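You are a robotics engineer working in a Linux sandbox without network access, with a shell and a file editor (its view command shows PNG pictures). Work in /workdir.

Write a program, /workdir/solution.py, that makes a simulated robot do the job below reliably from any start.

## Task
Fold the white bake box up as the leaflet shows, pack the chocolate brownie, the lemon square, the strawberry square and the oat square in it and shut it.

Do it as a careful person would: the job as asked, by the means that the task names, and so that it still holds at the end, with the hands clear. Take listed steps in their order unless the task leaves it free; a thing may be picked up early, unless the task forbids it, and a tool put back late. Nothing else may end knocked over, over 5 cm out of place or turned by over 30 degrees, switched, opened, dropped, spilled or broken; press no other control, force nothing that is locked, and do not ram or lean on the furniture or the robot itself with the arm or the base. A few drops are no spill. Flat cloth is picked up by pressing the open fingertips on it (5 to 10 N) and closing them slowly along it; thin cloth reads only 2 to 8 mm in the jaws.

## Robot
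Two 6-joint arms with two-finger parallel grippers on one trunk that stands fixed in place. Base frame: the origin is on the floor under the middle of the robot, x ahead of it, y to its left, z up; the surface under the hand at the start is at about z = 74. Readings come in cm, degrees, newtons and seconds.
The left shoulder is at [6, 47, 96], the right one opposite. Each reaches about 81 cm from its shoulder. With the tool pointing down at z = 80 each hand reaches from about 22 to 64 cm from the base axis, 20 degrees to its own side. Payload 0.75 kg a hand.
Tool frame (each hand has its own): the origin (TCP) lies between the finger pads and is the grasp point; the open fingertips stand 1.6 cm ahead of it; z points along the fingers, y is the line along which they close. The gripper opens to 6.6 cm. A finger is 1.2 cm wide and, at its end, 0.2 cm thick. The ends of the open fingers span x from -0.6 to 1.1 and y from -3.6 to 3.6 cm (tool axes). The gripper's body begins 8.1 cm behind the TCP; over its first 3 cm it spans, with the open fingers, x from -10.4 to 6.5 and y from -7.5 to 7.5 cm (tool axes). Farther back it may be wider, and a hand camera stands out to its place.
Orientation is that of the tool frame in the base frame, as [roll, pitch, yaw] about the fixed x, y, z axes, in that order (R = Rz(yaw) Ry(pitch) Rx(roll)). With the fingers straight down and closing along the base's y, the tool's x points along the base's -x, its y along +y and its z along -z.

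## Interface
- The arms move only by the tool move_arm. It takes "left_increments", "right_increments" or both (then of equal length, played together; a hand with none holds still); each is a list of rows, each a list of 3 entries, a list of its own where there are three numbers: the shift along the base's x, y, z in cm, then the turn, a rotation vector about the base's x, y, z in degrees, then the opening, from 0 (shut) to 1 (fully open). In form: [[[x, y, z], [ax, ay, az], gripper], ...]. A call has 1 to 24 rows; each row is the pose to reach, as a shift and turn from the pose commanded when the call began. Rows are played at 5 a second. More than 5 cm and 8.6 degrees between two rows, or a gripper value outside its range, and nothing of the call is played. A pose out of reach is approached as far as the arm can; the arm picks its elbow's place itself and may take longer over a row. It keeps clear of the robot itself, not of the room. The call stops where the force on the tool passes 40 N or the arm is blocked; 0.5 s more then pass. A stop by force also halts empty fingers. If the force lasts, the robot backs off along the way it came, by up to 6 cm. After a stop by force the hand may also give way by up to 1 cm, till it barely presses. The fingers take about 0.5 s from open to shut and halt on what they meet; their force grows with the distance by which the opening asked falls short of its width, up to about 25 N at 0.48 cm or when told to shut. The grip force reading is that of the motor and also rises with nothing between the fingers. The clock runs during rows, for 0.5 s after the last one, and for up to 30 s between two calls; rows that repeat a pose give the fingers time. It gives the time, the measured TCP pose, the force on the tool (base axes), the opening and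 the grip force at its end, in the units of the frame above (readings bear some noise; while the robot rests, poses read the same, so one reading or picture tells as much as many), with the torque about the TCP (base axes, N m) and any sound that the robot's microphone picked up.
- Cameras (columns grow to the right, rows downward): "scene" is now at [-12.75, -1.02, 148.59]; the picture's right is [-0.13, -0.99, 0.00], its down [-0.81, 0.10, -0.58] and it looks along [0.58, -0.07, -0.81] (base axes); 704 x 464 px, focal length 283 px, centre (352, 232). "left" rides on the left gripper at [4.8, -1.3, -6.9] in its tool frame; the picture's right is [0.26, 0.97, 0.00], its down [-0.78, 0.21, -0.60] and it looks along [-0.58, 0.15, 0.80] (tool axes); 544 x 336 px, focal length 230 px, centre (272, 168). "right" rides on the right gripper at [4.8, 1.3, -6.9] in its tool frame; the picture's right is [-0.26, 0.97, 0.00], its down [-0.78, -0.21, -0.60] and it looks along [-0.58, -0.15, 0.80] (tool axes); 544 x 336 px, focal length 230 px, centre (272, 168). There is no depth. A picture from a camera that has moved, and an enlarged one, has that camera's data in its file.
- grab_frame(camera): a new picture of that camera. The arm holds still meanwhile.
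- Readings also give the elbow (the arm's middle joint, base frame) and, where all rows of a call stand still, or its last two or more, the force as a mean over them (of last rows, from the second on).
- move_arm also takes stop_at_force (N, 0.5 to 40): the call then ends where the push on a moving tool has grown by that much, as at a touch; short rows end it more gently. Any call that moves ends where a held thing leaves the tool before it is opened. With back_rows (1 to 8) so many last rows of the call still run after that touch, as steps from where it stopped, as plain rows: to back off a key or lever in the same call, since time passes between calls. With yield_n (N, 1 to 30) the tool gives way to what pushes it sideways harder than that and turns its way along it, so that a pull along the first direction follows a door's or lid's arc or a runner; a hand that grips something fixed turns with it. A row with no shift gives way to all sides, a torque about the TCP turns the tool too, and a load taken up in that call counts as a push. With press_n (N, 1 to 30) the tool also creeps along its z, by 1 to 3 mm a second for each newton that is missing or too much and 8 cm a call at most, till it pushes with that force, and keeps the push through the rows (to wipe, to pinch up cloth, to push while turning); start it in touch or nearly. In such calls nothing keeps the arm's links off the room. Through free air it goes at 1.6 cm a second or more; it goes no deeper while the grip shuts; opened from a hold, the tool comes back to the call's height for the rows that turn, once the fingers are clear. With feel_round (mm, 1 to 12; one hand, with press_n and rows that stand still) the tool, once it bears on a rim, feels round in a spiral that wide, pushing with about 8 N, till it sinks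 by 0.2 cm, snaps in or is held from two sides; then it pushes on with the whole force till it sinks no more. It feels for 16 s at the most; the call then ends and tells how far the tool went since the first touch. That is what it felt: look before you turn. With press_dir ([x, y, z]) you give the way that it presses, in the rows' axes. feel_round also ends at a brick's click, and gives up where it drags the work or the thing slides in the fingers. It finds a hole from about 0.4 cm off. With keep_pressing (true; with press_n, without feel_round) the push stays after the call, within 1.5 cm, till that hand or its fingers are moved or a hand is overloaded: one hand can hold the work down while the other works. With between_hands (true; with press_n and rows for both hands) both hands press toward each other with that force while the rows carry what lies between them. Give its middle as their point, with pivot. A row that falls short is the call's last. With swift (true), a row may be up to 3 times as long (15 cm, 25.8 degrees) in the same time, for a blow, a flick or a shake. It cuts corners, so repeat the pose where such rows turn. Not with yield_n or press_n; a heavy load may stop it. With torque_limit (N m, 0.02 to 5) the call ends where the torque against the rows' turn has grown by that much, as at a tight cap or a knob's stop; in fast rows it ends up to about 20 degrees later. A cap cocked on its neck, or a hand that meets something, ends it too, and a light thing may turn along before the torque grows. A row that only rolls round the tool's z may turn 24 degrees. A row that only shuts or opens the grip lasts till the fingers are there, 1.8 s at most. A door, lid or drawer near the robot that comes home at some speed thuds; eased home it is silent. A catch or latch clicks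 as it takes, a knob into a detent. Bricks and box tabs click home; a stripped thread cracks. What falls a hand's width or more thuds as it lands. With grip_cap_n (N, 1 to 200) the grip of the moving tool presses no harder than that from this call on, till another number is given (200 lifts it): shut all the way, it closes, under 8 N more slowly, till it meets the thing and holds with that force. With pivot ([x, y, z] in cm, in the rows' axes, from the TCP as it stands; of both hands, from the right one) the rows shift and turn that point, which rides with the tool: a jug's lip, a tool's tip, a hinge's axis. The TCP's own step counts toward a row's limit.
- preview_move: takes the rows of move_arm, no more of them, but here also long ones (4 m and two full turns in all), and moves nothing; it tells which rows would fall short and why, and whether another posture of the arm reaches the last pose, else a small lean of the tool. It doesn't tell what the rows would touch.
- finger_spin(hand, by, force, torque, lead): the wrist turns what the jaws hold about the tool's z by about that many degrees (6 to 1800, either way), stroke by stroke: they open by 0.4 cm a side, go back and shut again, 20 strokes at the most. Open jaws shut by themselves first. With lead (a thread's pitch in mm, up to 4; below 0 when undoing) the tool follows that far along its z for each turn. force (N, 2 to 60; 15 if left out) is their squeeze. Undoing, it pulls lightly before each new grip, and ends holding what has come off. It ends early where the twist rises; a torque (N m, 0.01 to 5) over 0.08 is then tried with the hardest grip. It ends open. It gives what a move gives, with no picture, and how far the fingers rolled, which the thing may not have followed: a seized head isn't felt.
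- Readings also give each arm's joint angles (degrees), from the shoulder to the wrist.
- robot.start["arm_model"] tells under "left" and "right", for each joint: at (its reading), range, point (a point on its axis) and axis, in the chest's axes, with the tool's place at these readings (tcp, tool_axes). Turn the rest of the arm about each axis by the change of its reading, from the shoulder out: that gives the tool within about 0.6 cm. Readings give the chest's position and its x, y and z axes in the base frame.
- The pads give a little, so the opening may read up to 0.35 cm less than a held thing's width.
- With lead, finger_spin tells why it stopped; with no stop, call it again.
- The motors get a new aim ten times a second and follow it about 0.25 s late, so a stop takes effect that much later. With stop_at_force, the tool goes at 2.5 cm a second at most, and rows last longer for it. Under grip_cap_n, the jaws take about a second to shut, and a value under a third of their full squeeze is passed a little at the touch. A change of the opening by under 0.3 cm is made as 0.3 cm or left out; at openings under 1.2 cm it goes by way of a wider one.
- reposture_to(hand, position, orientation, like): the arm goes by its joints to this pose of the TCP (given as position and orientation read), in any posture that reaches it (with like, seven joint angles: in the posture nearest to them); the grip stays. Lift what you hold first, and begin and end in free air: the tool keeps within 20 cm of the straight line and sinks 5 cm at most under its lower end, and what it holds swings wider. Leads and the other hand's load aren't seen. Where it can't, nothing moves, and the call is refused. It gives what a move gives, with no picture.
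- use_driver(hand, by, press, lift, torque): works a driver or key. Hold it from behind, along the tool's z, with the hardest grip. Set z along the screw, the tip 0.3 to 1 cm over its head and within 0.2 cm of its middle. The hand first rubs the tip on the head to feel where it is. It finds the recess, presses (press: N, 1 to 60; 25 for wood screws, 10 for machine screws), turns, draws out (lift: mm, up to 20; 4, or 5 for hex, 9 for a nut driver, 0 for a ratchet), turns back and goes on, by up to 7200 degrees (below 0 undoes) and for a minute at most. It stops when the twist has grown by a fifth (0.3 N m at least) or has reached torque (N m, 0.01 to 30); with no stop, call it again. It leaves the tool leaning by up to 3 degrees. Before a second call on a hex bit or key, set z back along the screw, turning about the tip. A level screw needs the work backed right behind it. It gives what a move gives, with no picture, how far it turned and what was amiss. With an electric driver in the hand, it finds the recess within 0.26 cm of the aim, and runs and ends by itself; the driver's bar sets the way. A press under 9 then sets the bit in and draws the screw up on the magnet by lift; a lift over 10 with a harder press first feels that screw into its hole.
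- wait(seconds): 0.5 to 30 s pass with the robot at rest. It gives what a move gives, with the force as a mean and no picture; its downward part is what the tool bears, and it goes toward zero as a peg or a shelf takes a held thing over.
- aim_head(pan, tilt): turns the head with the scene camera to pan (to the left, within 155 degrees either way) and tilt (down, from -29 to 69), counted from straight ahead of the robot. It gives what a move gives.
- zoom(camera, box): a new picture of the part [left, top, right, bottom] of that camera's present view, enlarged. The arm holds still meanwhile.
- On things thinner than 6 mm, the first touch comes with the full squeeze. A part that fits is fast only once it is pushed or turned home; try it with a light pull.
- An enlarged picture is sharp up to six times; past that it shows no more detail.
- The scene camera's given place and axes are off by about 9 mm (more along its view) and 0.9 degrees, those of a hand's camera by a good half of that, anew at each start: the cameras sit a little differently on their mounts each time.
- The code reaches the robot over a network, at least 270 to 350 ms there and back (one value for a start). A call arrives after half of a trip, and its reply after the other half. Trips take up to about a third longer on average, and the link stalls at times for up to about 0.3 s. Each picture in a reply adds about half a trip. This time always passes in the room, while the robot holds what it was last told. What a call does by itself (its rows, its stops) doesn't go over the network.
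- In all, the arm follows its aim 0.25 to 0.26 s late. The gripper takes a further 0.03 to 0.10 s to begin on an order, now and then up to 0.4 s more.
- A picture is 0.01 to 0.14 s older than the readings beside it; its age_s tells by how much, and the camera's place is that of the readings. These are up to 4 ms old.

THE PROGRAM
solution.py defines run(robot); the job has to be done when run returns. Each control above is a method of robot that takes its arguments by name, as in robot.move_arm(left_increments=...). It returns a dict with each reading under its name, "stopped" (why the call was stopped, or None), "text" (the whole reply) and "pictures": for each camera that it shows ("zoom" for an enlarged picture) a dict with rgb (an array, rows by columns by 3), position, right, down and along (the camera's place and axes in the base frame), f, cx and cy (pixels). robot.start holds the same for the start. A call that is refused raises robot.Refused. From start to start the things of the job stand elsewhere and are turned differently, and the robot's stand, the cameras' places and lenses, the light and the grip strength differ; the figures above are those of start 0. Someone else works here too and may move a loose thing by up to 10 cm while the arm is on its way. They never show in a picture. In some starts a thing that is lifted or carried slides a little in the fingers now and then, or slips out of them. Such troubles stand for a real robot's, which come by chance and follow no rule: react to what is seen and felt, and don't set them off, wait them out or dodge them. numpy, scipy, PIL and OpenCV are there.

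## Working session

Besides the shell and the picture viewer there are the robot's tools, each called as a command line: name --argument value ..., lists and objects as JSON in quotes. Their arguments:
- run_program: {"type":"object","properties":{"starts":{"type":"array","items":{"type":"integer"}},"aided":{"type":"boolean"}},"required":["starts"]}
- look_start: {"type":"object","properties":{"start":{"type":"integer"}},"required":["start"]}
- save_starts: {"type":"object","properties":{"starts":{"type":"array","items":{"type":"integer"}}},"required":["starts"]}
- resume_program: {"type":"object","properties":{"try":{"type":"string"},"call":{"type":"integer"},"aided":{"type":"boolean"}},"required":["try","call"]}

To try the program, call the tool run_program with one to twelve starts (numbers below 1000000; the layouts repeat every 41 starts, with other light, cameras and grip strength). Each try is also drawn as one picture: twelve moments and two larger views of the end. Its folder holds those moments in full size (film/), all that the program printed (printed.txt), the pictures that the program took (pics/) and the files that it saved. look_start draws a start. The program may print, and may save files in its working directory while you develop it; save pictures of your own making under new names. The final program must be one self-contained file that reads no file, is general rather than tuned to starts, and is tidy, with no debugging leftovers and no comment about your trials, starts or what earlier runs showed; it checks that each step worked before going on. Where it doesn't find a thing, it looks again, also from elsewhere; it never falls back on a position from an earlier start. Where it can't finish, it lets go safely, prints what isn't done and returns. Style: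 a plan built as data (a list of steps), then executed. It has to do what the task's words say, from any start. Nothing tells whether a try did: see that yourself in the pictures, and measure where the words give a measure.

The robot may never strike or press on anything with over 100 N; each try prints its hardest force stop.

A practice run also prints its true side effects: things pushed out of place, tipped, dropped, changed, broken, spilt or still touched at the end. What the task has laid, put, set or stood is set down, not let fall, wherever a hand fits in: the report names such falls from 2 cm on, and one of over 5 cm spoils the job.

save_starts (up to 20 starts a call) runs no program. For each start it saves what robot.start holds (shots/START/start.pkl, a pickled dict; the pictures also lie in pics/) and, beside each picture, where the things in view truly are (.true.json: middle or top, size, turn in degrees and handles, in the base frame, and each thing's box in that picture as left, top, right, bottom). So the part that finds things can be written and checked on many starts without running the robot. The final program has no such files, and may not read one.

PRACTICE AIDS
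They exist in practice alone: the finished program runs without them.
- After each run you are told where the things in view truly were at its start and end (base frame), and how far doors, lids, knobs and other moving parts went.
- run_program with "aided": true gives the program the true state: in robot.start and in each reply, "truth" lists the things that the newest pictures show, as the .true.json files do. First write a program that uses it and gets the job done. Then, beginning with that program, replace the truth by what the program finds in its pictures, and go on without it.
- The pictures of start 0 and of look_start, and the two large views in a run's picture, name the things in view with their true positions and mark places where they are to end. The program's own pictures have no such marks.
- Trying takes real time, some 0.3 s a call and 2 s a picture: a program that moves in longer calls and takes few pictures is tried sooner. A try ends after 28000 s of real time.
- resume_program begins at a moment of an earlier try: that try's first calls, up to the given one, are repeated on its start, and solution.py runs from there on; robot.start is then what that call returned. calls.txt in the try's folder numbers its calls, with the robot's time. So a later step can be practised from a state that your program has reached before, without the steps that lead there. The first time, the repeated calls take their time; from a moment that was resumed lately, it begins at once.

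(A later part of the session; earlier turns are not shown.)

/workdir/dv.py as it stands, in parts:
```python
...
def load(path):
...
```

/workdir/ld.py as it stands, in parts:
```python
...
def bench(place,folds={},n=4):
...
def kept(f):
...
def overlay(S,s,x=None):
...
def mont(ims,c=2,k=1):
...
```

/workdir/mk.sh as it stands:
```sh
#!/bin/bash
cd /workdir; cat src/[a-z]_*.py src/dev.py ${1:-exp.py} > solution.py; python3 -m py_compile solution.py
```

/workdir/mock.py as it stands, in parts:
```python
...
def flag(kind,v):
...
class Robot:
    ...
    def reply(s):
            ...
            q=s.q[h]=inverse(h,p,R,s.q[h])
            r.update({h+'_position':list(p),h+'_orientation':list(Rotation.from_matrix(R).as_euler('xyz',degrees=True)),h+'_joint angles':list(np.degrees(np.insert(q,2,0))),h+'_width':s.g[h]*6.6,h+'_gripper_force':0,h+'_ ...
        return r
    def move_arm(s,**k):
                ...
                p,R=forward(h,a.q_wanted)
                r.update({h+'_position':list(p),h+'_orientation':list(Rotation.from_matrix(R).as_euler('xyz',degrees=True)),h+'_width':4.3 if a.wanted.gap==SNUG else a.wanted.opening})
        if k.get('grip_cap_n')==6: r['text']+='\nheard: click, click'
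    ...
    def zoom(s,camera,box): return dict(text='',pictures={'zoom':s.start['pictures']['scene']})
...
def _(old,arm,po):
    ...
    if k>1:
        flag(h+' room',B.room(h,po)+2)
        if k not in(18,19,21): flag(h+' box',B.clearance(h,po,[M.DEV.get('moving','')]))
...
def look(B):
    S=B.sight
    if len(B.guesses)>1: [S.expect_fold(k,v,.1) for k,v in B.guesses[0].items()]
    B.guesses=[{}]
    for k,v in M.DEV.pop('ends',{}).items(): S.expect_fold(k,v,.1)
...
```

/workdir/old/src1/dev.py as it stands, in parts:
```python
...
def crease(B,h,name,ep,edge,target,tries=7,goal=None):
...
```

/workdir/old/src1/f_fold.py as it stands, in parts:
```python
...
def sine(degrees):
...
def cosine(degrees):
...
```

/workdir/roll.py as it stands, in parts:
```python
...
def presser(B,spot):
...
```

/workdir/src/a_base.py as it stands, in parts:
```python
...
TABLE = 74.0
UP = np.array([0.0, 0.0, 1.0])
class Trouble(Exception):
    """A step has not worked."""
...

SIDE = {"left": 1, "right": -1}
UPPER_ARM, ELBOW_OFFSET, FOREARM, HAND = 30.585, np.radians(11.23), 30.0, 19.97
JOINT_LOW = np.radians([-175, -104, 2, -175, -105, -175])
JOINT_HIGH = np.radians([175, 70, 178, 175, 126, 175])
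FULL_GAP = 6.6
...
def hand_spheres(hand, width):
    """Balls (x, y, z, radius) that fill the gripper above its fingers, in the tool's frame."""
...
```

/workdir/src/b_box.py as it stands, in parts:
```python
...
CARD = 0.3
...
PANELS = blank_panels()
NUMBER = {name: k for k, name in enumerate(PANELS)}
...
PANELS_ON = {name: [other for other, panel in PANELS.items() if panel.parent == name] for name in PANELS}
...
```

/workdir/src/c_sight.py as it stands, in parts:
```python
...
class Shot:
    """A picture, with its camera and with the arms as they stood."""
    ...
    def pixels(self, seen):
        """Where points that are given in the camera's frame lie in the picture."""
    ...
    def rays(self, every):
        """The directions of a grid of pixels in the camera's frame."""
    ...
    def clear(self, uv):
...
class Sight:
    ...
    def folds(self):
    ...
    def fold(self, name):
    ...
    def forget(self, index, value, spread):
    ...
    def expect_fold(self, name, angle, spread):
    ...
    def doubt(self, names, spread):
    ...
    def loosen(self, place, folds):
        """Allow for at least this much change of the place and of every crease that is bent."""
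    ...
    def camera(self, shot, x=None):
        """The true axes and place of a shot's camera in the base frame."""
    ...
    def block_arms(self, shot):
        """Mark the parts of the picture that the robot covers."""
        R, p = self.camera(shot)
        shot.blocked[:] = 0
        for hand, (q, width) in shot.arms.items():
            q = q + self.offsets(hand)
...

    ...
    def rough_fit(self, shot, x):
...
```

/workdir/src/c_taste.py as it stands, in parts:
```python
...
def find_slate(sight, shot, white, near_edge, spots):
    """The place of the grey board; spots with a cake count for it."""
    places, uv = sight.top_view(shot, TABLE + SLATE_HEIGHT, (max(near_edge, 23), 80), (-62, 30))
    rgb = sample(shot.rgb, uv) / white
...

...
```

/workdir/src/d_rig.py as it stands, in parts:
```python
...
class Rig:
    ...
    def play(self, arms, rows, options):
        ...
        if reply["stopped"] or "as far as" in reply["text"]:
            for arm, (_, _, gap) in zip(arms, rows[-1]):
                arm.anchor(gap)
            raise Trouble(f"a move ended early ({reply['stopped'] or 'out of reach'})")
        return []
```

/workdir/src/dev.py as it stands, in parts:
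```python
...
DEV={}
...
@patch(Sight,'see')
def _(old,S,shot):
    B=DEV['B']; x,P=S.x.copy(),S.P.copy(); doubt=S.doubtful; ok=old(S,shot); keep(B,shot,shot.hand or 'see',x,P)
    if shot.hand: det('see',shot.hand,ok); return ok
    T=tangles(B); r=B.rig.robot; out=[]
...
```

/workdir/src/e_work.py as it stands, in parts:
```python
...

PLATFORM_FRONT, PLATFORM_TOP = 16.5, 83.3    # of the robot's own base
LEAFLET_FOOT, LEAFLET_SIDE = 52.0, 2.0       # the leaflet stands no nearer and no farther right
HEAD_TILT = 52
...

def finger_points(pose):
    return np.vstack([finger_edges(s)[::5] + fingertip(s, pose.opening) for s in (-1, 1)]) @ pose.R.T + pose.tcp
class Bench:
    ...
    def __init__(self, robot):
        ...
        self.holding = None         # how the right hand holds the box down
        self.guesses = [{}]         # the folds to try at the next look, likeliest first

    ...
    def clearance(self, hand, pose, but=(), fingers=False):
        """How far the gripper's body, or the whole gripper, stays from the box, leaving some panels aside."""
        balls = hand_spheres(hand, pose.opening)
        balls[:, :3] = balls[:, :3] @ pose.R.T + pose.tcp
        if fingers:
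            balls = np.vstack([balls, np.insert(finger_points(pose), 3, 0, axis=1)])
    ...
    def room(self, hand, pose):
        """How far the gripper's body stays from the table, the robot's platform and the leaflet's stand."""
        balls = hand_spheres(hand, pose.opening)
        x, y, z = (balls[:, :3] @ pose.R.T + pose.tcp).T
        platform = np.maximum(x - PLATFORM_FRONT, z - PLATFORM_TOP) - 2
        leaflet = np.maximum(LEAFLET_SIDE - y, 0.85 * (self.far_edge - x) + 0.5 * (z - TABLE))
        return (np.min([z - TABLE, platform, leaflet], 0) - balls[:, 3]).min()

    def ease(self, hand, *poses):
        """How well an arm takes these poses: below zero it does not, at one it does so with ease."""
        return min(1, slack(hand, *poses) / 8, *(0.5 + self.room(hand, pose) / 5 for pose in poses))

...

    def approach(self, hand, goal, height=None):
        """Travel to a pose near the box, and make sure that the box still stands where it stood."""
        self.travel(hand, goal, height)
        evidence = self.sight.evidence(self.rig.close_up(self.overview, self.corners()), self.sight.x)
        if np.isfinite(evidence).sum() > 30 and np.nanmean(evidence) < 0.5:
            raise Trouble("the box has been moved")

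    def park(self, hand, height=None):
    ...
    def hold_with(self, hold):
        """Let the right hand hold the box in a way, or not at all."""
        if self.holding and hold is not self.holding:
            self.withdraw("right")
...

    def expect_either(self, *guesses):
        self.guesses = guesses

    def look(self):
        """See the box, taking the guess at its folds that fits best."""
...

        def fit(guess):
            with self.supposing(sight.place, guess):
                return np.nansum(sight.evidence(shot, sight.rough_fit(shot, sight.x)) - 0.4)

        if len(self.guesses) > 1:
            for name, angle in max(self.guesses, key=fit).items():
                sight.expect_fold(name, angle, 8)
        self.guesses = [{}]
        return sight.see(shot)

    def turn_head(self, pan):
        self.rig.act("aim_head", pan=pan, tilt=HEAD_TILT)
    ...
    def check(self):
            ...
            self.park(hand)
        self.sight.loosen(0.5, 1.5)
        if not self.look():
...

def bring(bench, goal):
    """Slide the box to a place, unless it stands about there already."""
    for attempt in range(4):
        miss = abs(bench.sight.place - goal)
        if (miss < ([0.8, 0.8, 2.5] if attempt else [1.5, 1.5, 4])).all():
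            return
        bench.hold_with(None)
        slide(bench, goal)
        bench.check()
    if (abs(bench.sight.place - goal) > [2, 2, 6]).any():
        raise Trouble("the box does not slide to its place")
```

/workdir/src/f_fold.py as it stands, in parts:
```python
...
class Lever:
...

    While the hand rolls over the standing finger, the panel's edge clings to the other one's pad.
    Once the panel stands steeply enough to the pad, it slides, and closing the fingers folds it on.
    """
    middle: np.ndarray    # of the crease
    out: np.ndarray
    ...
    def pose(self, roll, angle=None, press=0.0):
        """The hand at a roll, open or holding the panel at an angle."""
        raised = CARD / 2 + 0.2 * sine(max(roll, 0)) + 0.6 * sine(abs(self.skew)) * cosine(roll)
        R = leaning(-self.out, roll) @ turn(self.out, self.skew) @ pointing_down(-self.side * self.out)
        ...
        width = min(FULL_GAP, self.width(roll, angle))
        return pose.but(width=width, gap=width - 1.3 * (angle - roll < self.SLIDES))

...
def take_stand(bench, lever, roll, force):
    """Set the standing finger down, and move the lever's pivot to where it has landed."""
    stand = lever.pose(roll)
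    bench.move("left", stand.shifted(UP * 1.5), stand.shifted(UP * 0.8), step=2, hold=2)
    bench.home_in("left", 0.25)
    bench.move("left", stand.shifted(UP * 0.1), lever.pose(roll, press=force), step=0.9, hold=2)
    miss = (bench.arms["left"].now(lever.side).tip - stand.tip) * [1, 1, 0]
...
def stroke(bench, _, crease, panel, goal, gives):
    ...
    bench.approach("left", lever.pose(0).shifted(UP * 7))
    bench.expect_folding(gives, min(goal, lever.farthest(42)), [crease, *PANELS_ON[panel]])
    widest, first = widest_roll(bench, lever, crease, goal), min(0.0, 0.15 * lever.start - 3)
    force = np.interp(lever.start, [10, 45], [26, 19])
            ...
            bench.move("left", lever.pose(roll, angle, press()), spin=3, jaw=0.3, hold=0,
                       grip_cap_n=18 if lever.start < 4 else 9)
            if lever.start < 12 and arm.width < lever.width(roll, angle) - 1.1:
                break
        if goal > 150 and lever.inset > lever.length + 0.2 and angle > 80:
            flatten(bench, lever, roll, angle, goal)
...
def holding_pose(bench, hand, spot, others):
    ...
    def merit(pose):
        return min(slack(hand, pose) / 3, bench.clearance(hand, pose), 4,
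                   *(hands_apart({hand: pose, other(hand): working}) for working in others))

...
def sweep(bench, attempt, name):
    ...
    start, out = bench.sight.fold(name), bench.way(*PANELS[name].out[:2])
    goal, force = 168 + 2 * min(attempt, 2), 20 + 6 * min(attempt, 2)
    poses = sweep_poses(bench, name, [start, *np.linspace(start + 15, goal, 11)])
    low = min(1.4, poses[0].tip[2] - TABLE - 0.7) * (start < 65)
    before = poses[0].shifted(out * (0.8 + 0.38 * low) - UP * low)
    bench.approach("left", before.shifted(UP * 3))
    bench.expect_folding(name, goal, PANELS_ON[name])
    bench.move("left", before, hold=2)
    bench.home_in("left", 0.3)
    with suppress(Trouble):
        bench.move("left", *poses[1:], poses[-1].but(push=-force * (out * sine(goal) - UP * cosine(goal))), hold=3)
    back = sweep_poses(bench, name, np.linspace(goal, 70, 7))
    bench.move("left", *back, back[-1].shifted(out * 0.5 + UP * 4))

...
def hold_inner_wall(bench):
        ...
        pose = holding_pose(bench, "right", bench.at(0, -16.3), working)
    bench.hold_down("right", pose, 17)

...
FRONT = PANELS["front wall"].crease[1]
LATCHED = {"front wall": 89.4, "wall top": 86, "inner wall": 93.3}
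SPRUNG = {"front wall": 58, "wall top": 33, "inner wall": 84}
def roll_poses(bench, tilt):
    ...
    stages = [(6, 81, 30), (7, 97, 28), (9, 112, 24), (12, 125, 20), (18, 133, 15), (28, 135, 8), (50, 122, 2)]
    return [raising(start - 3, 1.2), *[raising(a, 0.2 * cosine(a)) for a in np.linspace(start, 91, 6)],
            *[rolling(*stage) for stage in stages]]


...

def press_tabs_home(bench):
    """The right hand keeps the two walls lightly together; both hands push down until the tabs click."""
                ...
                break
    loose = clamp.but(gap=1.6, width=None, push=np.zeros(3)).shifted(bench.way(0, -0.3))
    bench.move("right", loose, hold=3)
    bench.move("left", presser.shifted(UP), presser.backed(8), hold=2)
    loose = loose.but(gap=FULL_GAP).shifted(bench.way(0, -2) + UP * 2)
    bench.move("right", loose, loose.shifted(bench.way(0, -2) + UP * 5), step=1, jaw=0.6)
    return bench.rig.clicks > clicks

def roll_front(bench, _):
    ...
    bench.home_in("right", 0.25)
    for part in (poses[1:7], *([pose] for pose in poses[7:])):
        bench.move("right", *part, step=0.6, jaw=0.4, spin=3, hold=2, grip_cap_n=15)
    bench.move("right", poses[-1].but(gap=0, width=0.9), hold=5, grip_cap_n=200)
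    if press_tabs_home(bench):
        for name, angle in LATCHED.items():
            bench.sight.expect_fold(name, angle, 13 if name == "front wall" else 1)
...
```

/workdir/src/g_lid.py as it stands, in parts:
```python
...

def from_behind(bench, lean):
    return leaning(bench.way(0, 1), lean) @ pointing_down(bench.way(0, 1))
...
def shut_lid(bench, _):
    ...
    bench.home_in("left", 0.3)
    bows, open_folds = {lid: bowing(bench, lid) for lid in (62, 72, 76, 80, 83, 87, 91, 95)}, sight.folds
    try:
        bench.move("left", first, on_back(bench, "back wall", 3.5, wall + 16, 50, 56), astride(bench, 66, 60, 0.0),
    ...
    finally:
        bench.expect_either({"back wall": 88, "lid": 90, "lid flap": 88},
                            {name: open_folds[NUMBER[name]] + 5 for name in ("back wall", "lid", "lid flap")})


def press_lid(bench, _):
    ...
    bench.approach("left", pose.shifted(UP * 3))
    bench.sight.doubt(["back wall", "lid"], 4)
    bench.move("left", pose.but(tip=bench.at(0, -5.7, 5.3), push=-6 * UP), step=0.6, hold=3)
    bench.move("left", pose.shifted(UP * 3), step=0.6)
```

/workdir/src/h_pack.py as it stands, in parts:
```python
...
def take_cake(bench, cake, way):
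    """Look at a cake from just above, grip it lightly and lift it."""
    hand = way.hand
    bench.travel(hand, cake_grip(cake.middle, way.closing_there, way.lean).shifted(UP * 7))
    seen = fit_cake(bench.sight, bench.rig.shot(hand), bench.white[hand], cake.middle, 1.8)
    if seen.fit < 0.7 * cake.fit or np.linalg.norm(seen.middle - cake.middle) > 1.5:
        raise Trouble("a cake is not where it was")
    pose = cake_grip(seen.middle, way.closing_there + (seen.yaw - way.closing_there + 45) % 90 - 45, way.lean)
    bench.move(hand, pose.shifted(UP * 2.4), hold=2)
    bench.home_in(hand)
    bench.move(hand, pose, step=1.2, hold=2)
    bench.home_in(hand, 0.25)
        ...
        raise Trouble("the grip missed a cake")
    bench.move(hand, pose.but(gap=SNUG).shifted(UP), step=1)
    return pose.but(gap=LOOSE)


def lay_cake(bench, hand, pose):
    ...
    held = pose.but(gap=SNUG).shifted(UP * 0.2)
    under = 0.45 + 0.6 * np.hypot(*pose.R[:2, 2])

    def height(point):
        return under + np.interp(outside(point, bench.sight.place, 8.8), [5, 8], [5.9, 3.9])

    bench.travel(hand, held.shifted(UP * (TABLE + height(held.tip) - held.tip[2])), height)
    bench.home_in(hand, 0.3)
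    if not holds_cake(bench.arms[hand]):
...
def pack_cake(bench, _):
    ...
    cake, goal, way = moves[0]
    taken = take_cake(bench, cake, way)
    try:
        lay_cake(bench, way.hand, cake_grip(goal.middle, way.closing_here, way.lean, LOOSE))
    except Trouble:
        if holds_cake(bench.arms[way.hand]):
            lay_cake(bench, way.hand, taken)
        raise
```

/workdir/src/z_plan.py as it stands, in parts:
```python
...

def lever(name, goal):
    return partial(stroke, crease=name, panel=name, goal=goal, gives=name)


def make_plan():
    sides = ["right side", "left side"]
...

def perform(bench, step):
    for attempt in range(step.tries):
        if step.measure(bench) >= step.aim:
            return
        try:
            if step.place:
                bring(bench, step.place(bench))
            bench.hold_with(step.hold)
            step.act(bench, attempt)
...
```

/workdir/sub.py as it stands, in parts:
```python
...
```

```bash
cd /workdir && cat >> ld.py <<'E'
def pic(run,name,like):
    d=json.load(open(f'/workdir/runs/{run}/pics/{name}.json')); d['rgb']=cv2.imread(f'/workdir/runs/{run}/pics/{name}.png')[...,::-1].copy()
    return Shot(d,None,{})
def truex(S,T):
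    x=S.x.copy()
    for k,name in enumerate(PANELS):
        if name in T and 'now' in T[name]: x[33+k]=T[name]['now']
    return x
E
ls runs/087_start4/pics | grep png | sort -n | tail -22 | tr '\n' ' '; cat > /tmp/v3.py <<'E'
import sys; sys.path.insert(0,'/workdir')
from ld import *
import glob
names=sorted([os.path.basename(f)[:-4] for f in glob.glob('/workdir/runs/087_start4/pics/*zoom.png')],key=lambda n:int(n.split('_')[0]))
s,S,T=kept('/workdir/runs/087_start4/keep/1232_cakes.pkl'); w=S.D['white'][None]; S.block_arms(s); sp=spot_cakes(S,s,w)
for n in names[-10:-5]:
    z=pic('087_start4',n,s); o=n
    for k in TINTS:
        for q in sp[k][:2]:
            m=np.array([*q[:2],75.3]); R,p=S.camera(z)
            if z.clear(z.pixels((m+1.5*CAKE_CORNERS-p)@R)).all():
                c=fit_cake(S,z,w,m,3.0); o+=' | %s f%.2f %s e%.1f'%(k[0],c.fit,kind_of(S,z,w,c)[0],np.linalg.norm((c.middle-T[k]['centre'])[:2]))
    print(o)
ims=[]
for f in ['1101','1242','1252','1260']:
    s,S,T=kept('/workdir/runs/087_start4/keep/%s_see.pkl'%f); S.block_arms(s); x0=S.x.copy(); S.forget(33,0,.01); ok=S.see(s)
    print(f,ok,'%.2f'%S.agreement(s,S.x),{AB(k):(round(x0[33+i]),round(S.folds[i]),round(T[k]['now'])) for i,k in enumerate(PANELS) if k in('back wall','lid','lid flap')},'true agr %.2f'%S.agreement(s,truex(S,T))); ims.append(overlay(S,s))
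mont(ims,2,.8)
E
python3 /tmp/v3.py
```

```text
1255_zoom.png 1256_zoom.png 1260_right.png 1274_zoom.png 1276_scene.png 1277_zoom.png 1278_zoom.png 1279_zoom.png 1280_zoom.png 1283_right.png 1297_zoom.png 1299_scene.png 1300_zoom.png 1301_zoom.png 1302_zoom.png 1303_zoom.png 1305_zoom.png 1308_zoom.png 1313_zoom.png 1323_zoom.png 1326_zoom.png 1331_zoom.png 1300_zoom | c f0.93 c e0.6 | l f0.89 l e0.2 | l f0.65 o e9.4 | s f0.80 s e0.3 | s f0.92 c e9.3 | o f0.64 o e0.8
1301_zoom | l f0.80 l e0.4 | l f0.63 o e9.3 | s f0.64 s e0.4 | o f0.80 l e8.5
1302_zoom | l f0.79 l e0.4 | s f0.64 s e0.3 | o f0.79 l e8.5
1303_zoom | c f0.94 c e0.6 | l f0.79 l e0.4 | l f0.65 o e9.4 | s f0.63 s e0.3 | s f0.94 c e9.3 | o f0.63 o e0.8
1305_zoom | c f0.82 c e0.6 | l f0.74 l e0.4 | l f0.65 o e9.2 | s f0.57 s e0.3 | s f0.82 c e9.3 | o f0.66 o e0.6 | o f0.74 l e8.5Traceback (most recent call last):
  File "/tmp/v3.py", line 16, in <module>
    s,S,T=kept('/workdir/runs/087_start4/keep/%s_see.pkl'%f); S.block_arms(s); x0=S.x.copy(); S.forget(33,0,.01); ok=S.see(s)
                                                                                                                     ~~~~~^^^
  File "/workdir/solution.py", line 2156, in <lambda>
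    old=getattr(cls,name); setattr(cls,name,lambda *a,**k:f(old,*a,**k))
                                                          ~^^^^^^^^^^^^
  File "/workdir/solution.py", line 2166, in _
    B=DEV['B']; x,P=S.x.copy(),S.P.copy(); doubt=S.doubtful; ok=old(S,shot); keep(B,shot,shot.hand or 'see',x,P)
      ~~~^^^^^
KeyError: 'B'
```

View /tmp/m.png

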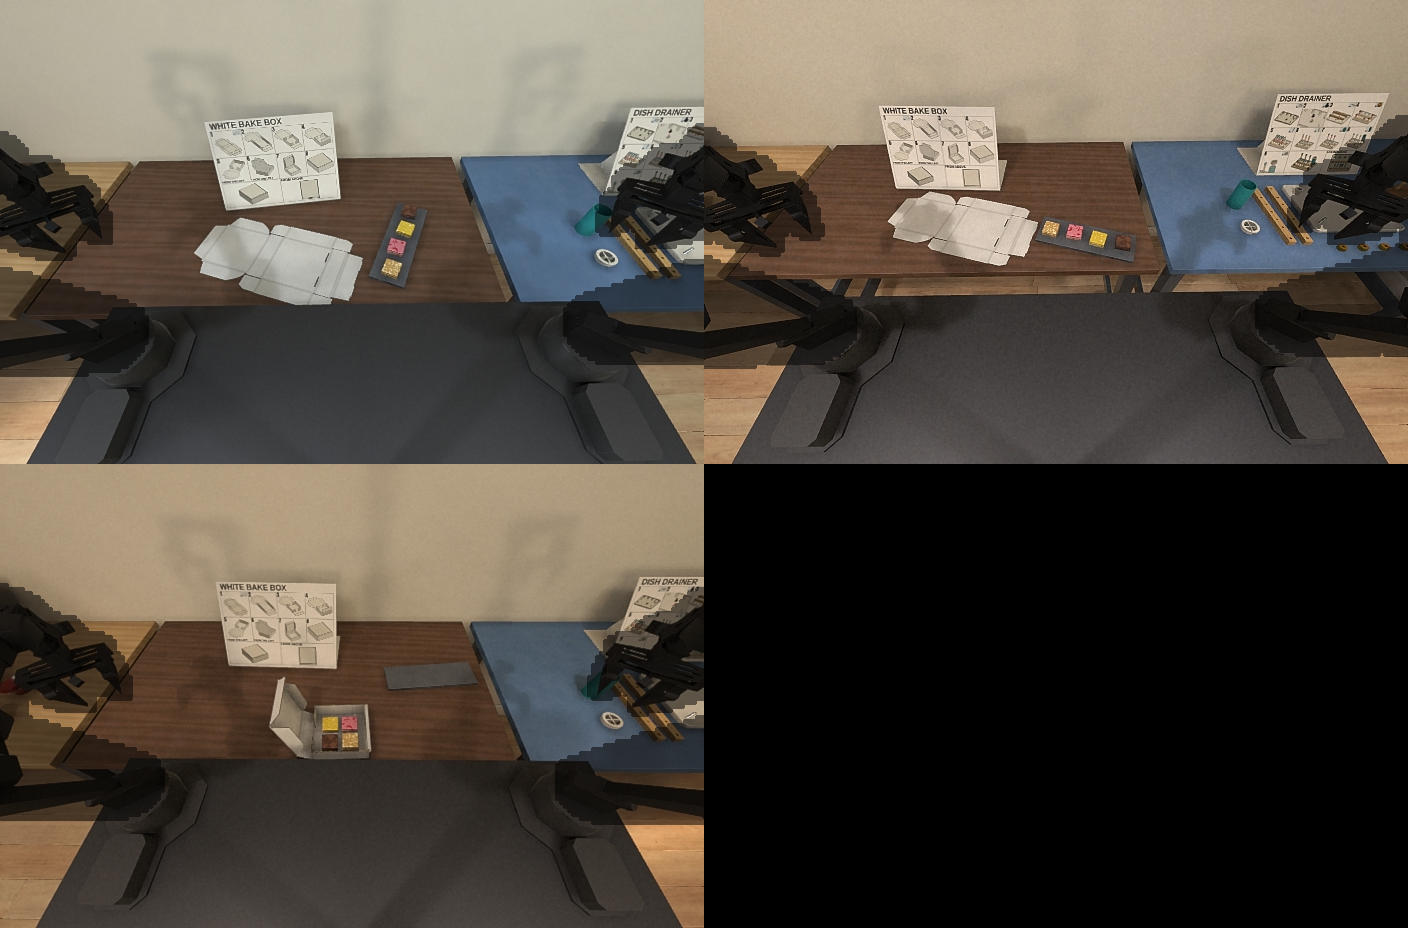

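```bash
cd /workdir && python3 - <<'E'
from sub import sub
sub('src/dev.py',"""def _(old,S,shot):
    B=DEV['B'];""","""def _(old,S,shot):
    if 'B' not in DEV: return old(S,shot)
    B=DEV['B'];""")
E
./mk.sh; rm /tmp/m.png; python3 /tmp/v3.py | tail -4
```

```text
1101 False 0.03 {'bw': (33, 33, 32), 'lid': (48, 48, 44), 'lf': (56, 56, 56)} true agr 0.03
1242 True 0.86 {'bw': (88, 89, 90), 'lid': (70, 72, 71), 'lf': (56, 56, 56)} true agr 0.85
1252 True 0.68 {'bw': (88, 90, 87), 'lid': (90, 84, 92), 'lf': (88, 88, 88)} true agr 0.93
1260 True 0.80 {'bw': (88, 94, 87), 'lid': (83, 85, 94), 'lf': (80, 78, 86)} true agr 0.92
```

View /tmp/m.png

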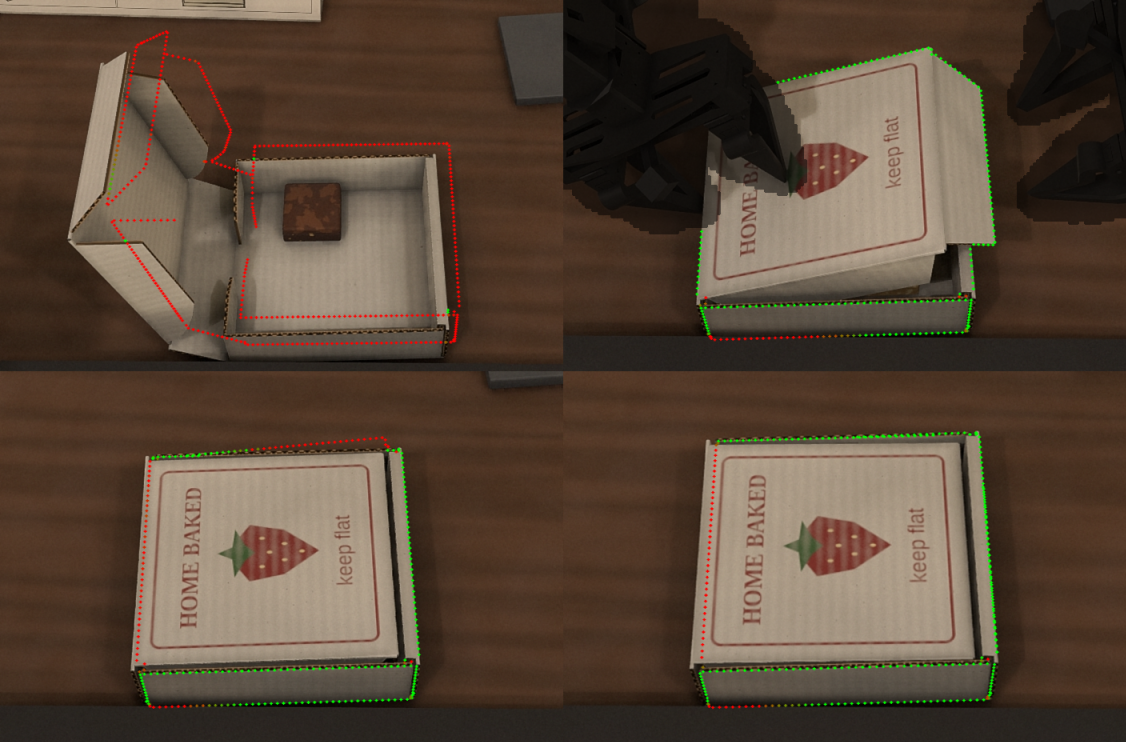

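```bash
cd /workdir && python3 - <<'E'
from sub import sub
sub('src/c_sight.py','''        shot.blocked[:] = 0
''','''        rays = shot.rays(1) @ R.T
        shot.blocked[:] = (p[0] + rays[..., 0] * (PLATFORM_TOP - p[2]) / rays[..., 2] < PLATFORM_FRONT + 0.5) \\
            & (rays[..., 2] < 0) & (p[0] < PLATFORM_FRONT)
''')
sub('src/e_work.py','''PLATFORM_FRONT, PLATFORM_TOP = 16.5, 83.3    # of the robot's own base
''','')
sub('src/a_base.py','''SIDE = {"left": 1, "right": -1}
''','''SIDE = {"left": 1, "right": -1}
PLATFORM_FRONT, PLATFORM_TOP = 16.5, 83.3    # of the base that the arms stand on
''')
sub('src/c_taste.py','(max(near_edge, 23), 80)','(near_edge, 80)')
E
./mk.sh; cat > /tmp/v4.py <<'E'
import sys; sys.path.insert(0,'/workdir')
from ld import *
K=[33+NUMBER[k] for k in('back wall','lid','lid flap')]
for f in ['1252','1260']:
    s,S,T=kept('/workdir/runs/087_start4/keep/%s_see.pkl'%f); S.block_arms(s); S.forget(33,0,.01)
    sc=lambda x:'%s a%.2f s%.0f'%(x[K].round(),S.agreement(s,x),np.nansum(S.evidence(s,x)-.4))
    a=S.rough_fit(s,S.x); b=S.scan_folds(s,a); c=S.refine([s],b)[0]; print(f,sc(a),'|',sc(b),'|',sc(c),'| true',sc(truex(S,T)))
    for bw in(84,86,88,90,92,94):
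        o=[]
        for sl in(166,170,174,177,180,183):
            x=c.copy(); x[K]=bw,sl-bw,88; o.append('%4.0f'%np.nansum(S.evidence(s,x)-.4))
        print(bw,*o)
E
python3 /tmp/v4.py; python3 /tmp/v2.py | tail -24 | tr '\n' ';'
```

```text
1252 [88. 90. 88.] a0.92 s131 | [89. 90. 71.] a0.90 s145 | [90. 84. 88.] a0.68 s70 | true [87. 92. 88.] a0.76 s87
84   93   95  105  121  128  128
86   93   97  105  121  129  129
88   93   96  104  122  129  129
90   56   58   67   82   91   91
92   62   56   64   81   89   89
94   72   57   65   82   89   89
1260 [88. 83. 80.] a0.77 s94 | [96. 82. 79.] a0.80 s112 | [94. 85. 78.] a0.80 s114 | true [87. 94. 86.] a0.91 s124
84   86   89   99  118  125  124
86   90   94  102  118  127  127
88   90   93  101  120  127  127
90   81   80   85   98  104  101
92   52   55   62   81   88   88
94   69   54   62   80   87   87
start0 slate [-1.  0.  0.];start3 slate [-0.  0. -2.];start4 slate [-1.  0. -1.];start4 slate [-1.  0. -1.];0 slate [-3.  0.  2.];1 slate [-1. -0. -1.];2 slate [-3.  1. -3.];3 slate [1. 0. 0.];4 slate [-1. -1. -1.];5 slate [-0.  1.  1.];6 slate [ 1. -2. -1.];7 slate [ 1. -2. -1.];8 slate [-0.  1.  2.];9 slate [-0.  2.  0.];10 slate [-1.  0.  0.];11 slate [ 0. -2.  0.];12 slate [-1.  0.  2.];13 slate [ 0. -0. -1.];14 slate [-2. -2.  0.];15 slate [-3.  0.  1.];16 slate [ 0.  2. -2.];17 slate [ 0. -1.  0.];18 slate [-2.  3.  0.];19 slate [-2.  2. -3.];
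```

```bash
cd /workdir && python3 - <<'E'
from sub import sub
# --- a stop concerns both arms
sub('src/d_rig.py','''            for arm, (_, _, gap) in zip(arms, rows[-1]):
                arm.anchor(gap)
''','''            gaps = {arm: gap for arm, (_, _, gap) in zip(arms, rows[-1])}
            for arm in self.arms.values():
                arm.anchor(gaps.get(arm, arm.wanted.gap))
''')
sub('src/e_work.py','''        """Let the right hand hold the box in a way, or not at all."""
        if self.holding and hold is not self.holding:''','''        """Let the right hand hold the box in a way, or not at all. After a stop it has to take hold anew."""
        if self.holding and (hold is not self.holding or self.arms["right"].adrift):''')
# --- room
sub('src/e_work.py','''        """How far the gripper's body stays from the table, the robot's platform and the leaflet's stand."""
        balls = hand_spheres(hand, pose.opening)
        x, y, z = (balls[:, :3] @ pose.R.T + pose.tcp).T
        platform = np.maximum(x - PLATFORM_FRONT, z - PLATFORM_TOP) - 2
        leaflet = np.maximum(LEAFLET_SIDE - y, 0.85 * (self.far_edge - x) + 0.5 * (z - TABLE))
        return (np.min([z - TABLE, platform, leaflet], 0) - balls[:, 3]).min()
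''','''        """How far the gripper's body stays from the robot's platform and the leaflet's stand."""
        (x, y, z), radii = body_balls(hand, pose)[:, :3].T, body_balls(hand, pose)[:, 3]
        platform = np.maximum(x - PLATFORM_FRONT, z - PLATFORM_TOP) - 2
        leaflet = np.maximum(LEAFLET_SIDE - y, 0.85 * (self.far_edge - x) + 0.5 * (z - TABLE))
        return (np.minimum(platform, leaflet) - radii).min()

    def headroom(self, hand, pose):
        """How far the gripper's body stays from the table, the slate and the cakes."""
        middles, radii = np.split(body_balls(hand, pose), [3], axis=1)
        over_slate = np.maximum(outside(middles, self.slate, SLATE_HALF), middles[:, 2] - TABLE - SLATE_HEIGHT)
        gaps = [middles[:, 2] - TABLE, over_slate, *(cake.gap_to(middles) for cake in self.cakes.values())]
        return (np.min(gaps, 0) - radii[:, 0]).min()
''')
sub('src/e_work.py','''        return min(1, slack(hand, *poses) / 8, *(0.5 + self.room(hand, pose) / 5 for pose in poses))''',
'''        return min(1, slack(hand, *poses) / 8, *(0.5 + self.room(hand, pose) / 5 for pose in poses),
                   *(self.headroom(hand, pose) - 0.3 for pose in poses))''')
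sub('src/e_work.py','''        balls = hand_spheres(hand, pose.opening)
        balls[:, :3] = balls[:, :3] @ pose.R.T + pose.tcp
        if fingers:''','''        balls = body_balls(hand, pose)
        if fingers:''')
sub('src/e_work.py','''def finger_points(pose):''','''def body_balls(hand, pose):
    balls = hand_spheres(hand, pose.opening)
    return np.c_[balls[:, :3] @ pose.R.T + pose.tcp, balls[:, 3]]


def finger_points(pose):''')
sub('src/f_fold.py','''        return min(slack(hand, pose) / 3, bench.clearance(hand, pose), 4,
''','''        return min(slack(hand, pose) / 3, bench.clearance(hand, pose), 3 * bench.headroom(hand, pose) - 2, 4,
''')
# --- confirm
sub('src/e_work.py','''    def approach(self, hand, goal, height=None):
        """Travel to a pose near the box, and make sure that the box still stands where it stood."""
        self.travel(hand, goal, height)
        evidence = self.sight.evidence(self.rig.close_up(self.overview, self.corners()), self.sight.x)
        if np.isfinite(evidence).sum() > 30 and np.nanmean(evidence) < 0.5:
            raise Trouble("the box has been moved")
''','''    def approach(self, hand, goal, height=None):
        self.travel(hand, goal, height)
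        self.confirm()
''')
sub('src/e_work.py','''    def expect_either(self, *guesses):
        self.guesses = guesses

''','''    def confirm(self):
        """Make sure that the box still stands where it stood."""
        evidence = self.sight.evidence(self.rig.close_up(self.overview, self.corners()), self.sight.x)
        if np.isfinite(evidence).sum() > 30 and np.nanmean(evidence) < 0.5:
            raise Trouble("the box has been moved")

''')
sub('src/e_work.py','''        def fit(guess):
            with self.supposing(sight.place, guess):
                return np.nansum(sight.evidence(shot, sight.rough_fit(shot, sight.x)) - 0.4)

        if len(self.guesses) > 1:
            for name, angle in max(self.guesses, key=fit).items():
                sight.expect_fold(name, angle, 8)
        self.guesses = [{}]
        return sight.see(shot)
''','''        def fit(guess):
            with self.supposing(sight.place, guess[0]):
                return np.nansum(sight.evidence(shot, sight.rough_fit(shot, sight.x)) - 0.4)

        if self.guesses:
            folds, spread = max(self.guesses, key=fit)
            for name, angle in folds.items():
                sight.expect_fold(name, angle, spread)
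        self.guesses = []
        return sight.see(shot)
''')
sub('src/e_work.py','''        self.guesses = [{}]         # the folds to try at the next look, likeliest first''','''        self.guesses = []           # folds to try at the next look, each with its spread''')
sub('src/e_work.py','self.sight.loosen(0.5, 1.5)','self.sight.loosen(0.8, 1.5)')
sub('src/g_lid.py','''        bench.expect_either({"back wall": 88, "lid": 90, "lid flap": 88},
                            {name: open_folds[NUMBER[name]] + 5 for name in ("back wall", "lid", "lid flap")})
''','''        bench.guesses = [*TUCKED_IN, (sprung_open, 8)]
''')
sub('src/g_lid.py','''    bows, open_folds = {lid: bowing(bench, lid) for lid in (62, 72, 76, 80, 83, 87, 91, 95)}, sight.folds
''','''    bows = {lid: bowing(bench, lid) for lid in (62, 72, 76, 80, 83, 87, 91, 95)}
    sprung_open = {name: min(sight.fold(name) + 5, 62) for name in ("back wall", "lid", "lid flap")}
''')
sub('src/g_lid.py','''def from_behind(''','''TUCKED_IN = [({"back wall": 87.5, "lid": lid, "lid flap": 178 - lid}, 0.5) for lid in (93, 87, 82, 77)]


def from_behind(''')
sub('src/g_lid.py','''    bench.sight.doubt(["back wall", "lid"], 4)
''','''    bench.guesses = TUCKED_IN
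''')
# --- bring
sub('src/e_work.py','''def bring(bench, goal):
    """Slide the box to a place, unless it stands about there already."""
    for attempt in range(4):
        miss = abs(bench.sight.place - goal)
        if (miss < ([0.8, 0.8, 2.5] if attempt else [1.5, 1.5, 4])).all():
            return
        bench.hold_with(None)
        slide(bench, goal)
        bench.check()
    if (abs(bench.sight.place - goal) > [2, 2, 6]).any():
        raise Trouble("the box does not slide to its place")''','''def bring(bench, goal, closely):
    """Slide the box to a place, unless it stands about there already. There is least room toward the slate."""
    def within(x, y, yaw):
        miss = bench.sight.place - goal
        return (abs(miss) < [x, y, yaw]).all() and miss[1] > -1.2

    for attempt in range(5):
        if within(1.2, 1.2, 4) if attempt == 1 or (closely and not attempt) else within(2.2, 2.6, 6):
            return
        bench.hold_with(None)
        slide(bench, goal)
        bench.check()
    if not within(2.2, 2.6, 8):
        raise Trouble("the box does not slide to its place")''')
sub('src/z_plan.py','''    for attempt in range(step.tries):
        if step.measure(bench) >= step.aim:
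            return
        try:
            if step.place:
                bring(bench, step.place(bench))
''','''    before = -np.inf
    for attempt in range(step.tries):
        if step.measure(bench) >= step.aim:
            return
        stuck, before = step.measure(bench) < before + 1, step.measure(bench)
        try:
            if step.place:
                bring(bench, step.place(bench), closely=stuck)
''')
# --- lever
sub('src/f_fold.py','''        return pose.but(width=width, gap=width - 1.3 * (angle - roll < self.SLIDES))''',
'''        squeeze = 1.3 + self.inset * (self.start < 12)
        return pose.but(width=width, gap=width - squeeze * (angle - roll < self.SLIDES))''')
sub('src/f_fold.py','''    While the hand rolls over the standing finger, the panel's edge clings to the other one's pad.
    Once the panel stands steeply enough to the pad, it slides, and closing the fingers folds it on.
''','''    While the hand rolls over the standing finger, the panel's edge clings to the other one's pad.
    Once the panel stands steeply enough to the pad, it slides, and closing the fingers folds it on.
    A flat panel needs so hard a pinch that the standing finger may slip as far as the crease.
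''')
sub('src/f_fold.py','''        raised = CARD / 2''','''        raised = CARD / 2''')
sub('src/f_fold.py','''    """Set the standing finger down, and move the lever's pivot to where it has landed."""
    stand = lever.pose(roll)
    bench.move("left", stand.shifted(UP * 1.5), stand.shifted(UP * 0.8), step=2, hold=2)
''','''    """Set the standing finger down, and move the lever's pivot to where it has landed."""
    stand, wide = lever.pose(roll), lever.out * min(1.2, max(lever.inset, 1.0))
    bench.move("left", stand.shifted(UP * 7 + wide), stand.shifted(UP * 2 + wide), stand.shifted(UP * 1.4),
               stand.shifted(UP * 0.8), step=2, hold=2)
''')
sub('src/f_fold.py','''    bench.expect_folding(gives, min(goal, lever.farthest(42)), [crease, *PANELS_ON[panel]])
''','''    bench.expect_folding(gives, min(goal, lever.farthest(42)), PANELS_ON[panel])
''')
sub('src/f_fold.py','''                       grip_cap_n=18 if lever.start < 4 else 9)
            if lever.start < 12 and arm.width < lever.width(roll, angle) - 1.1:
                break
''','''                       grip_cap_n=np.interp(lever.start, [3, 7], [18, 9]))
            if lever.start < 12 and arm.grip < 2:
                break
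''')
# --- sweep
sub('src/f_fold.py','''    goal, force = 168 + 2 * min(attempt, 2), 20 + 6 * min(attempt, 2)
    poses = sweep_poses(bench, name, [start, *np.linspace(start + 15, goal, 11)])
''','''    goal, force = 142, 24 + 4 * min(attempt, 3)
    poses = sweep_poses(bench, name, [start, *np.linspace(start + 15, goal, 9)])
''')
sub('src/f_fold.py','''    bench.expect_folding(name, goal, PANELS_ON[name])
    bench.move("left", before, hold=2)
    bench.home_in("left", 0.3)
    with suppress(Trouble):
        bench.move("left", *poses[1:], poses[-1].but(push=-force * (out * sine(goal) - UP * cosine(goal))), hold=3)
    back = sweep_poses(bench, name, np.linspace(goal, 70, 7))
''','''    bench.expect_folding(name, goal + 15, PANELS_ON[name])
    bench.move("left", before, hold=2)
    bench.home_in("left", 0.3)
    with suppress(Trouble):
        bench.move("left", *poses[1:])
        bench.move("left", poses[-1].but(push=-force * UP), hold=12)
    back = sweep_poses(bench, name, np.linspace(goal - 7, 70, 6))
''')
sub('src/f_fold.py','bench.hold_down("right", pose, 17)','bench.hold_down("right", pose, 19)')
# --- roll
sub('src/f_fold.py','''    return [raising(start - 3, 1.2), *[raising(a, 0.2 * cosine(a)) for a in np.linspace(start, 91, 6)],
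            *[rolling(*stage) for stage in stages]]
''','''    return [raising(start - 3, 1.2), *[raising(a, 0.2 * cosine(a)) for a in np.linspace(start, 91, 6)],
            pose(30, -0.15, 5.0), pose(30, -0.15, 5.0, 4.3), *[rolling(*stage) for stage in stages]]
''')
sub('src/f_fold.py','''    for part in (poses[1:7], *([pose] for pose in poses[7:])):''','''    for part in (poses[1:8], *([pose] for pose in poses[8:])):''')
sub('src/f_fold.py','''    if press_tabs_home(bench):
''','''    if bench.arms["right"].width > 1.6:
        let_go_of_front(bench, poses[-1].but(gap=bench.arms["right"].width))
    elif press_tabs_home(bench):
''')
sub('src/f_fold.py','''    loose = clamp.but(gap=1.6, width=None, push=np.zeros(3)).shifted(bench.way(0, -0.3))
    bench.move("right", loose, hold=3)
    bench.move("left", presser.shifted(UP), presser.backed(8), hold=2)
    loose = loose.but(gap=FULL_GAP).shifted(bench.way(0, -2) + UP * 2)
    bench.move("right", loose, loose.shifted(bench.way(0, -2) + UP * 5), step=1, jaw=0.6)
''','''    loose = clamp.but(gap=1.6, width=None, push=np.zeros(3)).shifted(bench.way(0, -0.3))
    bench.move("right", loose, hold=3)
    bench.move("left", presser.shifted(UP), presser.backed(8), hold=2)
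    let_go_of_front(bench, loose)
''')
sub('src/f_fold.py','''def press_tabs_home(bench):''','''def let_go_of_front(bench, pose):
    wide = pose.but(gap=FULL_GAP).shifted(bench.way(0, -2) + UP * 2)
    bench.move("right", pose, wide, wide.shifted(bench.way(0, -2) + UP * 5), step=1, jaw=0.6)


def press_tabs_home(bench):''')
sub('src/f_fold.py','''    elif press_tabs_home(bench):
        for name, angle in LATCHED.items():
            bench.sight.expect_fold(name, angle, 13 if name == "front wall" else 1)
''','''    elif press_tabs_home(bench):
        for name, angle in LATCHED.items():
            bench.sight.expect_fold(name, angle, 13 if name == "front wall" else 1)
    bench.withdraw("left")
''')
sub('src/f_fold.py','LATCHED = {"front wall": 89.4, "wall top": 86, "inner wall": 93.3}','LATCHED = {"front wall": 89, "wall top": 83, "inner wall": 97}')
# --- pack
sub('src/h_pack.py','''    """Look at a cake from just above, grip it lightly and lift it."""
    hand = way.hand
    bench.travel(hand, cake_grip(cake.middle, way.closing_there, way.lean).shifted(UP * 7))
    seen = fit_cake(bench.sight, bench.rig.shot(hand), bench.white[hand], cake.middle, 1.8)
    if seen.fit < 0.7 * cake.fit or np.linalg.norm(seen.middle - cake.middle) > 1.5:
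        raise Trouble("a cake is not where it was")
    pose = cake_grip(seen.middle, way.closing_there + (seen.yaw - way.closing_there + 45) % 90 - 45, way.lean)
    bench.move(hand, pose.shifted(UP * 2.4), hold=2)
    bench.home_in(hand)
''','''    """Look at a cake from above and again from close by, grip it lightly and lift it."""
    hand = way.hand

    def see_cake(near, within):
        seen = fit_cake(bench.sight, bench.rig.shot(hand), bench.white[hand], near.middle, within + 0.6)
        if seen.fit < 0.8 * PLAIN_FIT or np.linalg.norm(seen.middle - near.middle) > within:
            raise Trouble("a cake is not where it was")
        return seen

    bench.travel(hand, cake_grip(cake.middle, way.closing_there, way.lean).shifted(UP * 7))
    seen = see_cake(cake, 1.8)
    pose = cake_grip(seen.middle, way.closing_there + (seen.yaw - way.closing_there + 45) % 90 - 45, way.lean)
    bench.move(hand, pose.shifted(UP * 2.4), hold=2)
    bench.home_in(hand)
    see_cake(seen, 0.6)
''')
sub('src/h_pack.py','''    bench.move(hand, pose.but(gap=SNUG).shifted(UP), step=1)
    return pose.but(gap=LOOSE)
''','''    higher = UP * (bench.arms[hand].now().tip - pose.tip)[2]
    bench.move(hand, pose.but(gap=SNUG).shifted(UP * 1.5), step=1)
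    return pose.but(gap=LOOSE), higher
''')
sub('src/h_pack.py','''    under = 0.45 + 0.6 * np.hypot(*pose.R[:2, 2])

    def height(point):
        return under + np.interp(outside(point, bench.sight.place, 8.8), [5, 8], [5.9, 3.9])

    bench.travel(hand, held.shifted(UP * (TABLE + height(held.tip) - held.tip[2])), height)
''','''    under = pose.tip[2] - TABLE - bench.base_height(pose.tip)

    def height(point):
        return under + np.interp(outside(point, bench.sight.place, 8.8), [8, 13], [6.5, 4.2])

    bench.travel(hand, held.shifted(UP * (TABLE + height(held.tip) - held.tip[2])), height)
    if bench.base_height(pose.tip) == CARD:
        bench.confirm()
''')
sub('src/h_pack.py','''    taken = take_cake(bench, cake, way)
    try:
        lay_cake(bench, way.hand, cake_grip(goal.middle, way.closing_here, way.lean, LOOSE))
    except Trouble:
        if holds_cake(bench.arms[way.hand]):
            lay_cake(bench, way.hand, taken)
        raise
''','''    taken, higher = take_cake(bench, cake, way)
    try:
        lay_cake(bench, way.hand, cake_grip(goal.middle + higher, way.closing_here, way.lean, LOOSE))
        cake.middle = goal.middle
    except Trouble:
        if holds_cake(bench.arms[way.hand]):
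            lay_cake(bench, way.hand, taken.shifted(higher))
        raise
''')
E
cat > /tmp/plan.txt <<'E'
def make_plan():
    sides = ["right side", "left side"]
    ears = [("left back ear", 174, 87), ("right back ear", 174, 87),
            ("left front ear", 162, 79), ("right front ear", 162, 79)]
    return [
        Step("find the flat box", survey, lambda bench: len(bench.white), 3, 3, 4),
        Step("find the cakes", lambda bench, _: bench.find_cakes(), lambda bench: len(bench.cakes), 4, 4, 3),
        *[Step(f"crease the {name}", lever(name, 95), folded(name), 34, 25, 10, place_for_sides) for name in sides],
        *[Step(f"stand the {name} up", partial(sweep, name=name), folded(name), 81, 77, 6, place_for_sides,
               hold_inner_wall) for name in sides],
        *[Step(f"turn the {name} in", partial(fold_ear, name=name, goal=goal), folded(name), aim, aim - 4, 8,
               place_for_sides, hold_inner_wall) for name, goal, aim in ears],
        Step("crease the inner wall", lever("inner wall", 170, "wall top", "inner wall"), folded("inner wall"),
             82, 76, 14, place_for_inner_wall),
        Step("raise the front wall", lever("front wall", 97, "front wall", "wall top"), folded("front wall"),
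             42, 36, 10, place_for_inner_wall),
        *[Step(f"square the {name}", partial(square_up, name=name), folded(name), 82, 70, 1, place_for_inner_wall)
          for name in sides],
        Step("roll the inner wall into its slots", roll_front, folded(*LATCHED), 260, 260, 6, place_for_rolling),
        *[Step(f"turn the {name} in", lever(name, 178), folded(name), 93, 89, 12, place_for_wings)
          for name in ("left lid wing", "right lid wing")],
        Step("turn the lid flap in", lever("lid flap", 107), folded("lid flap"), 51, 45, 10, place_for_wings),
        Step("crease the lid", scoop_lid, folded("lid"), 36, 30, 5, place_for_packing, hold_front_wall),
        Step("raise the back wall", raise_back_wall, folded("back wall"), 30, 24, 5, None, hold_front_wall),
        Step("pack the cakes", pack_cake, cakes_packed, 4, 4, 14, look=Bench.check_with_cakes),
        Step("shut the lid", shut_lid, folded("back wall", "lid"), 168, 163, 5),
        Step("press the lid home", press_lid, folded("back wall", "lid"), 177, 173, 2),
    ]


E
python3 - <<'E'
s=open('/workdir/src/z_plan.py').read(); a=s.index('def make_plan'); b=s.index('def perform')
s=s[:a]+open('/tmp/plan.txt').read()+s[b:]
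s=s.replace('''def lever(name, goal):
    return partial(stroke, crease=name, panel=name, goal=goal, gives=name)''','''def lever(name, goal, crease=None, panel=None):
    return partial(stroke, crease=crease or name, panel=panel or name, goal=goal, gives=name)''')
open('/workdir/src/z_plan.py','w').write(s)
E
python3 - <<'E'
from sub import sub
sub('/workdir/mock.py',"""    if len(B.guesses)>1: [S.expect_fold(k,v,.1) for k,v in B.guesses[0].items()]
    B.guesses=[{}]""","""    if B.guesses: [S.expect_fold(k,v,.1) for k,v in B.guesses[0][0].items()]
    B.guesses=[]""")
sub('/workdir/mock.py',"flag(h+' room',B.room(h,po)+2)","flag(h+' room',B.room(h,po)+2); flag(h+' headroom',B.headroom(h,po))")
sub('/workdir/mock.py',"4.3 if a.wanted.gap==SNUG else","4.3 if a.wanted.gap==SNUG else")
sub('/workdir/mock.py',"h+'_gripper_force':0","h+'_gripper_force':9")
E
./mk.sh; for n in 3 4; do python3 mock.py $n 2>&1 | tail -3 & done; wait
```

```text
    bring(bench, step.place(bench), closely=stuck)
    ~~~~~^^^^^^^^^^^^^^^^^^^^^^^^^^^^^^^^^^^^^^^^^
TypeError: bring_() got an unexpected keyword argument 'closely'
    bring(bench, step.place(bench), closely=stuck)
    ~~~~~^^^^^^^^^^^^^^^^^^^^^^^^^^^^^^^^^^^^^^^^^
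TypeError: bring_() got an unexpected keyword argument 'closely'Traceback (most recent call last):
  File "<stdin>", line 2, in <module>
  File "/workdir/sub.py", line 2, in sub
    f='/workdir/'+f; s=open(f).read(); assert a in s,(f,a); open(f,'w').write(s.replace(a,b,n))
                       ~~~~^^^
FileNotFoundError: [Errno 2] No such file or directory: '/workdir//workdir/mock.py'
```

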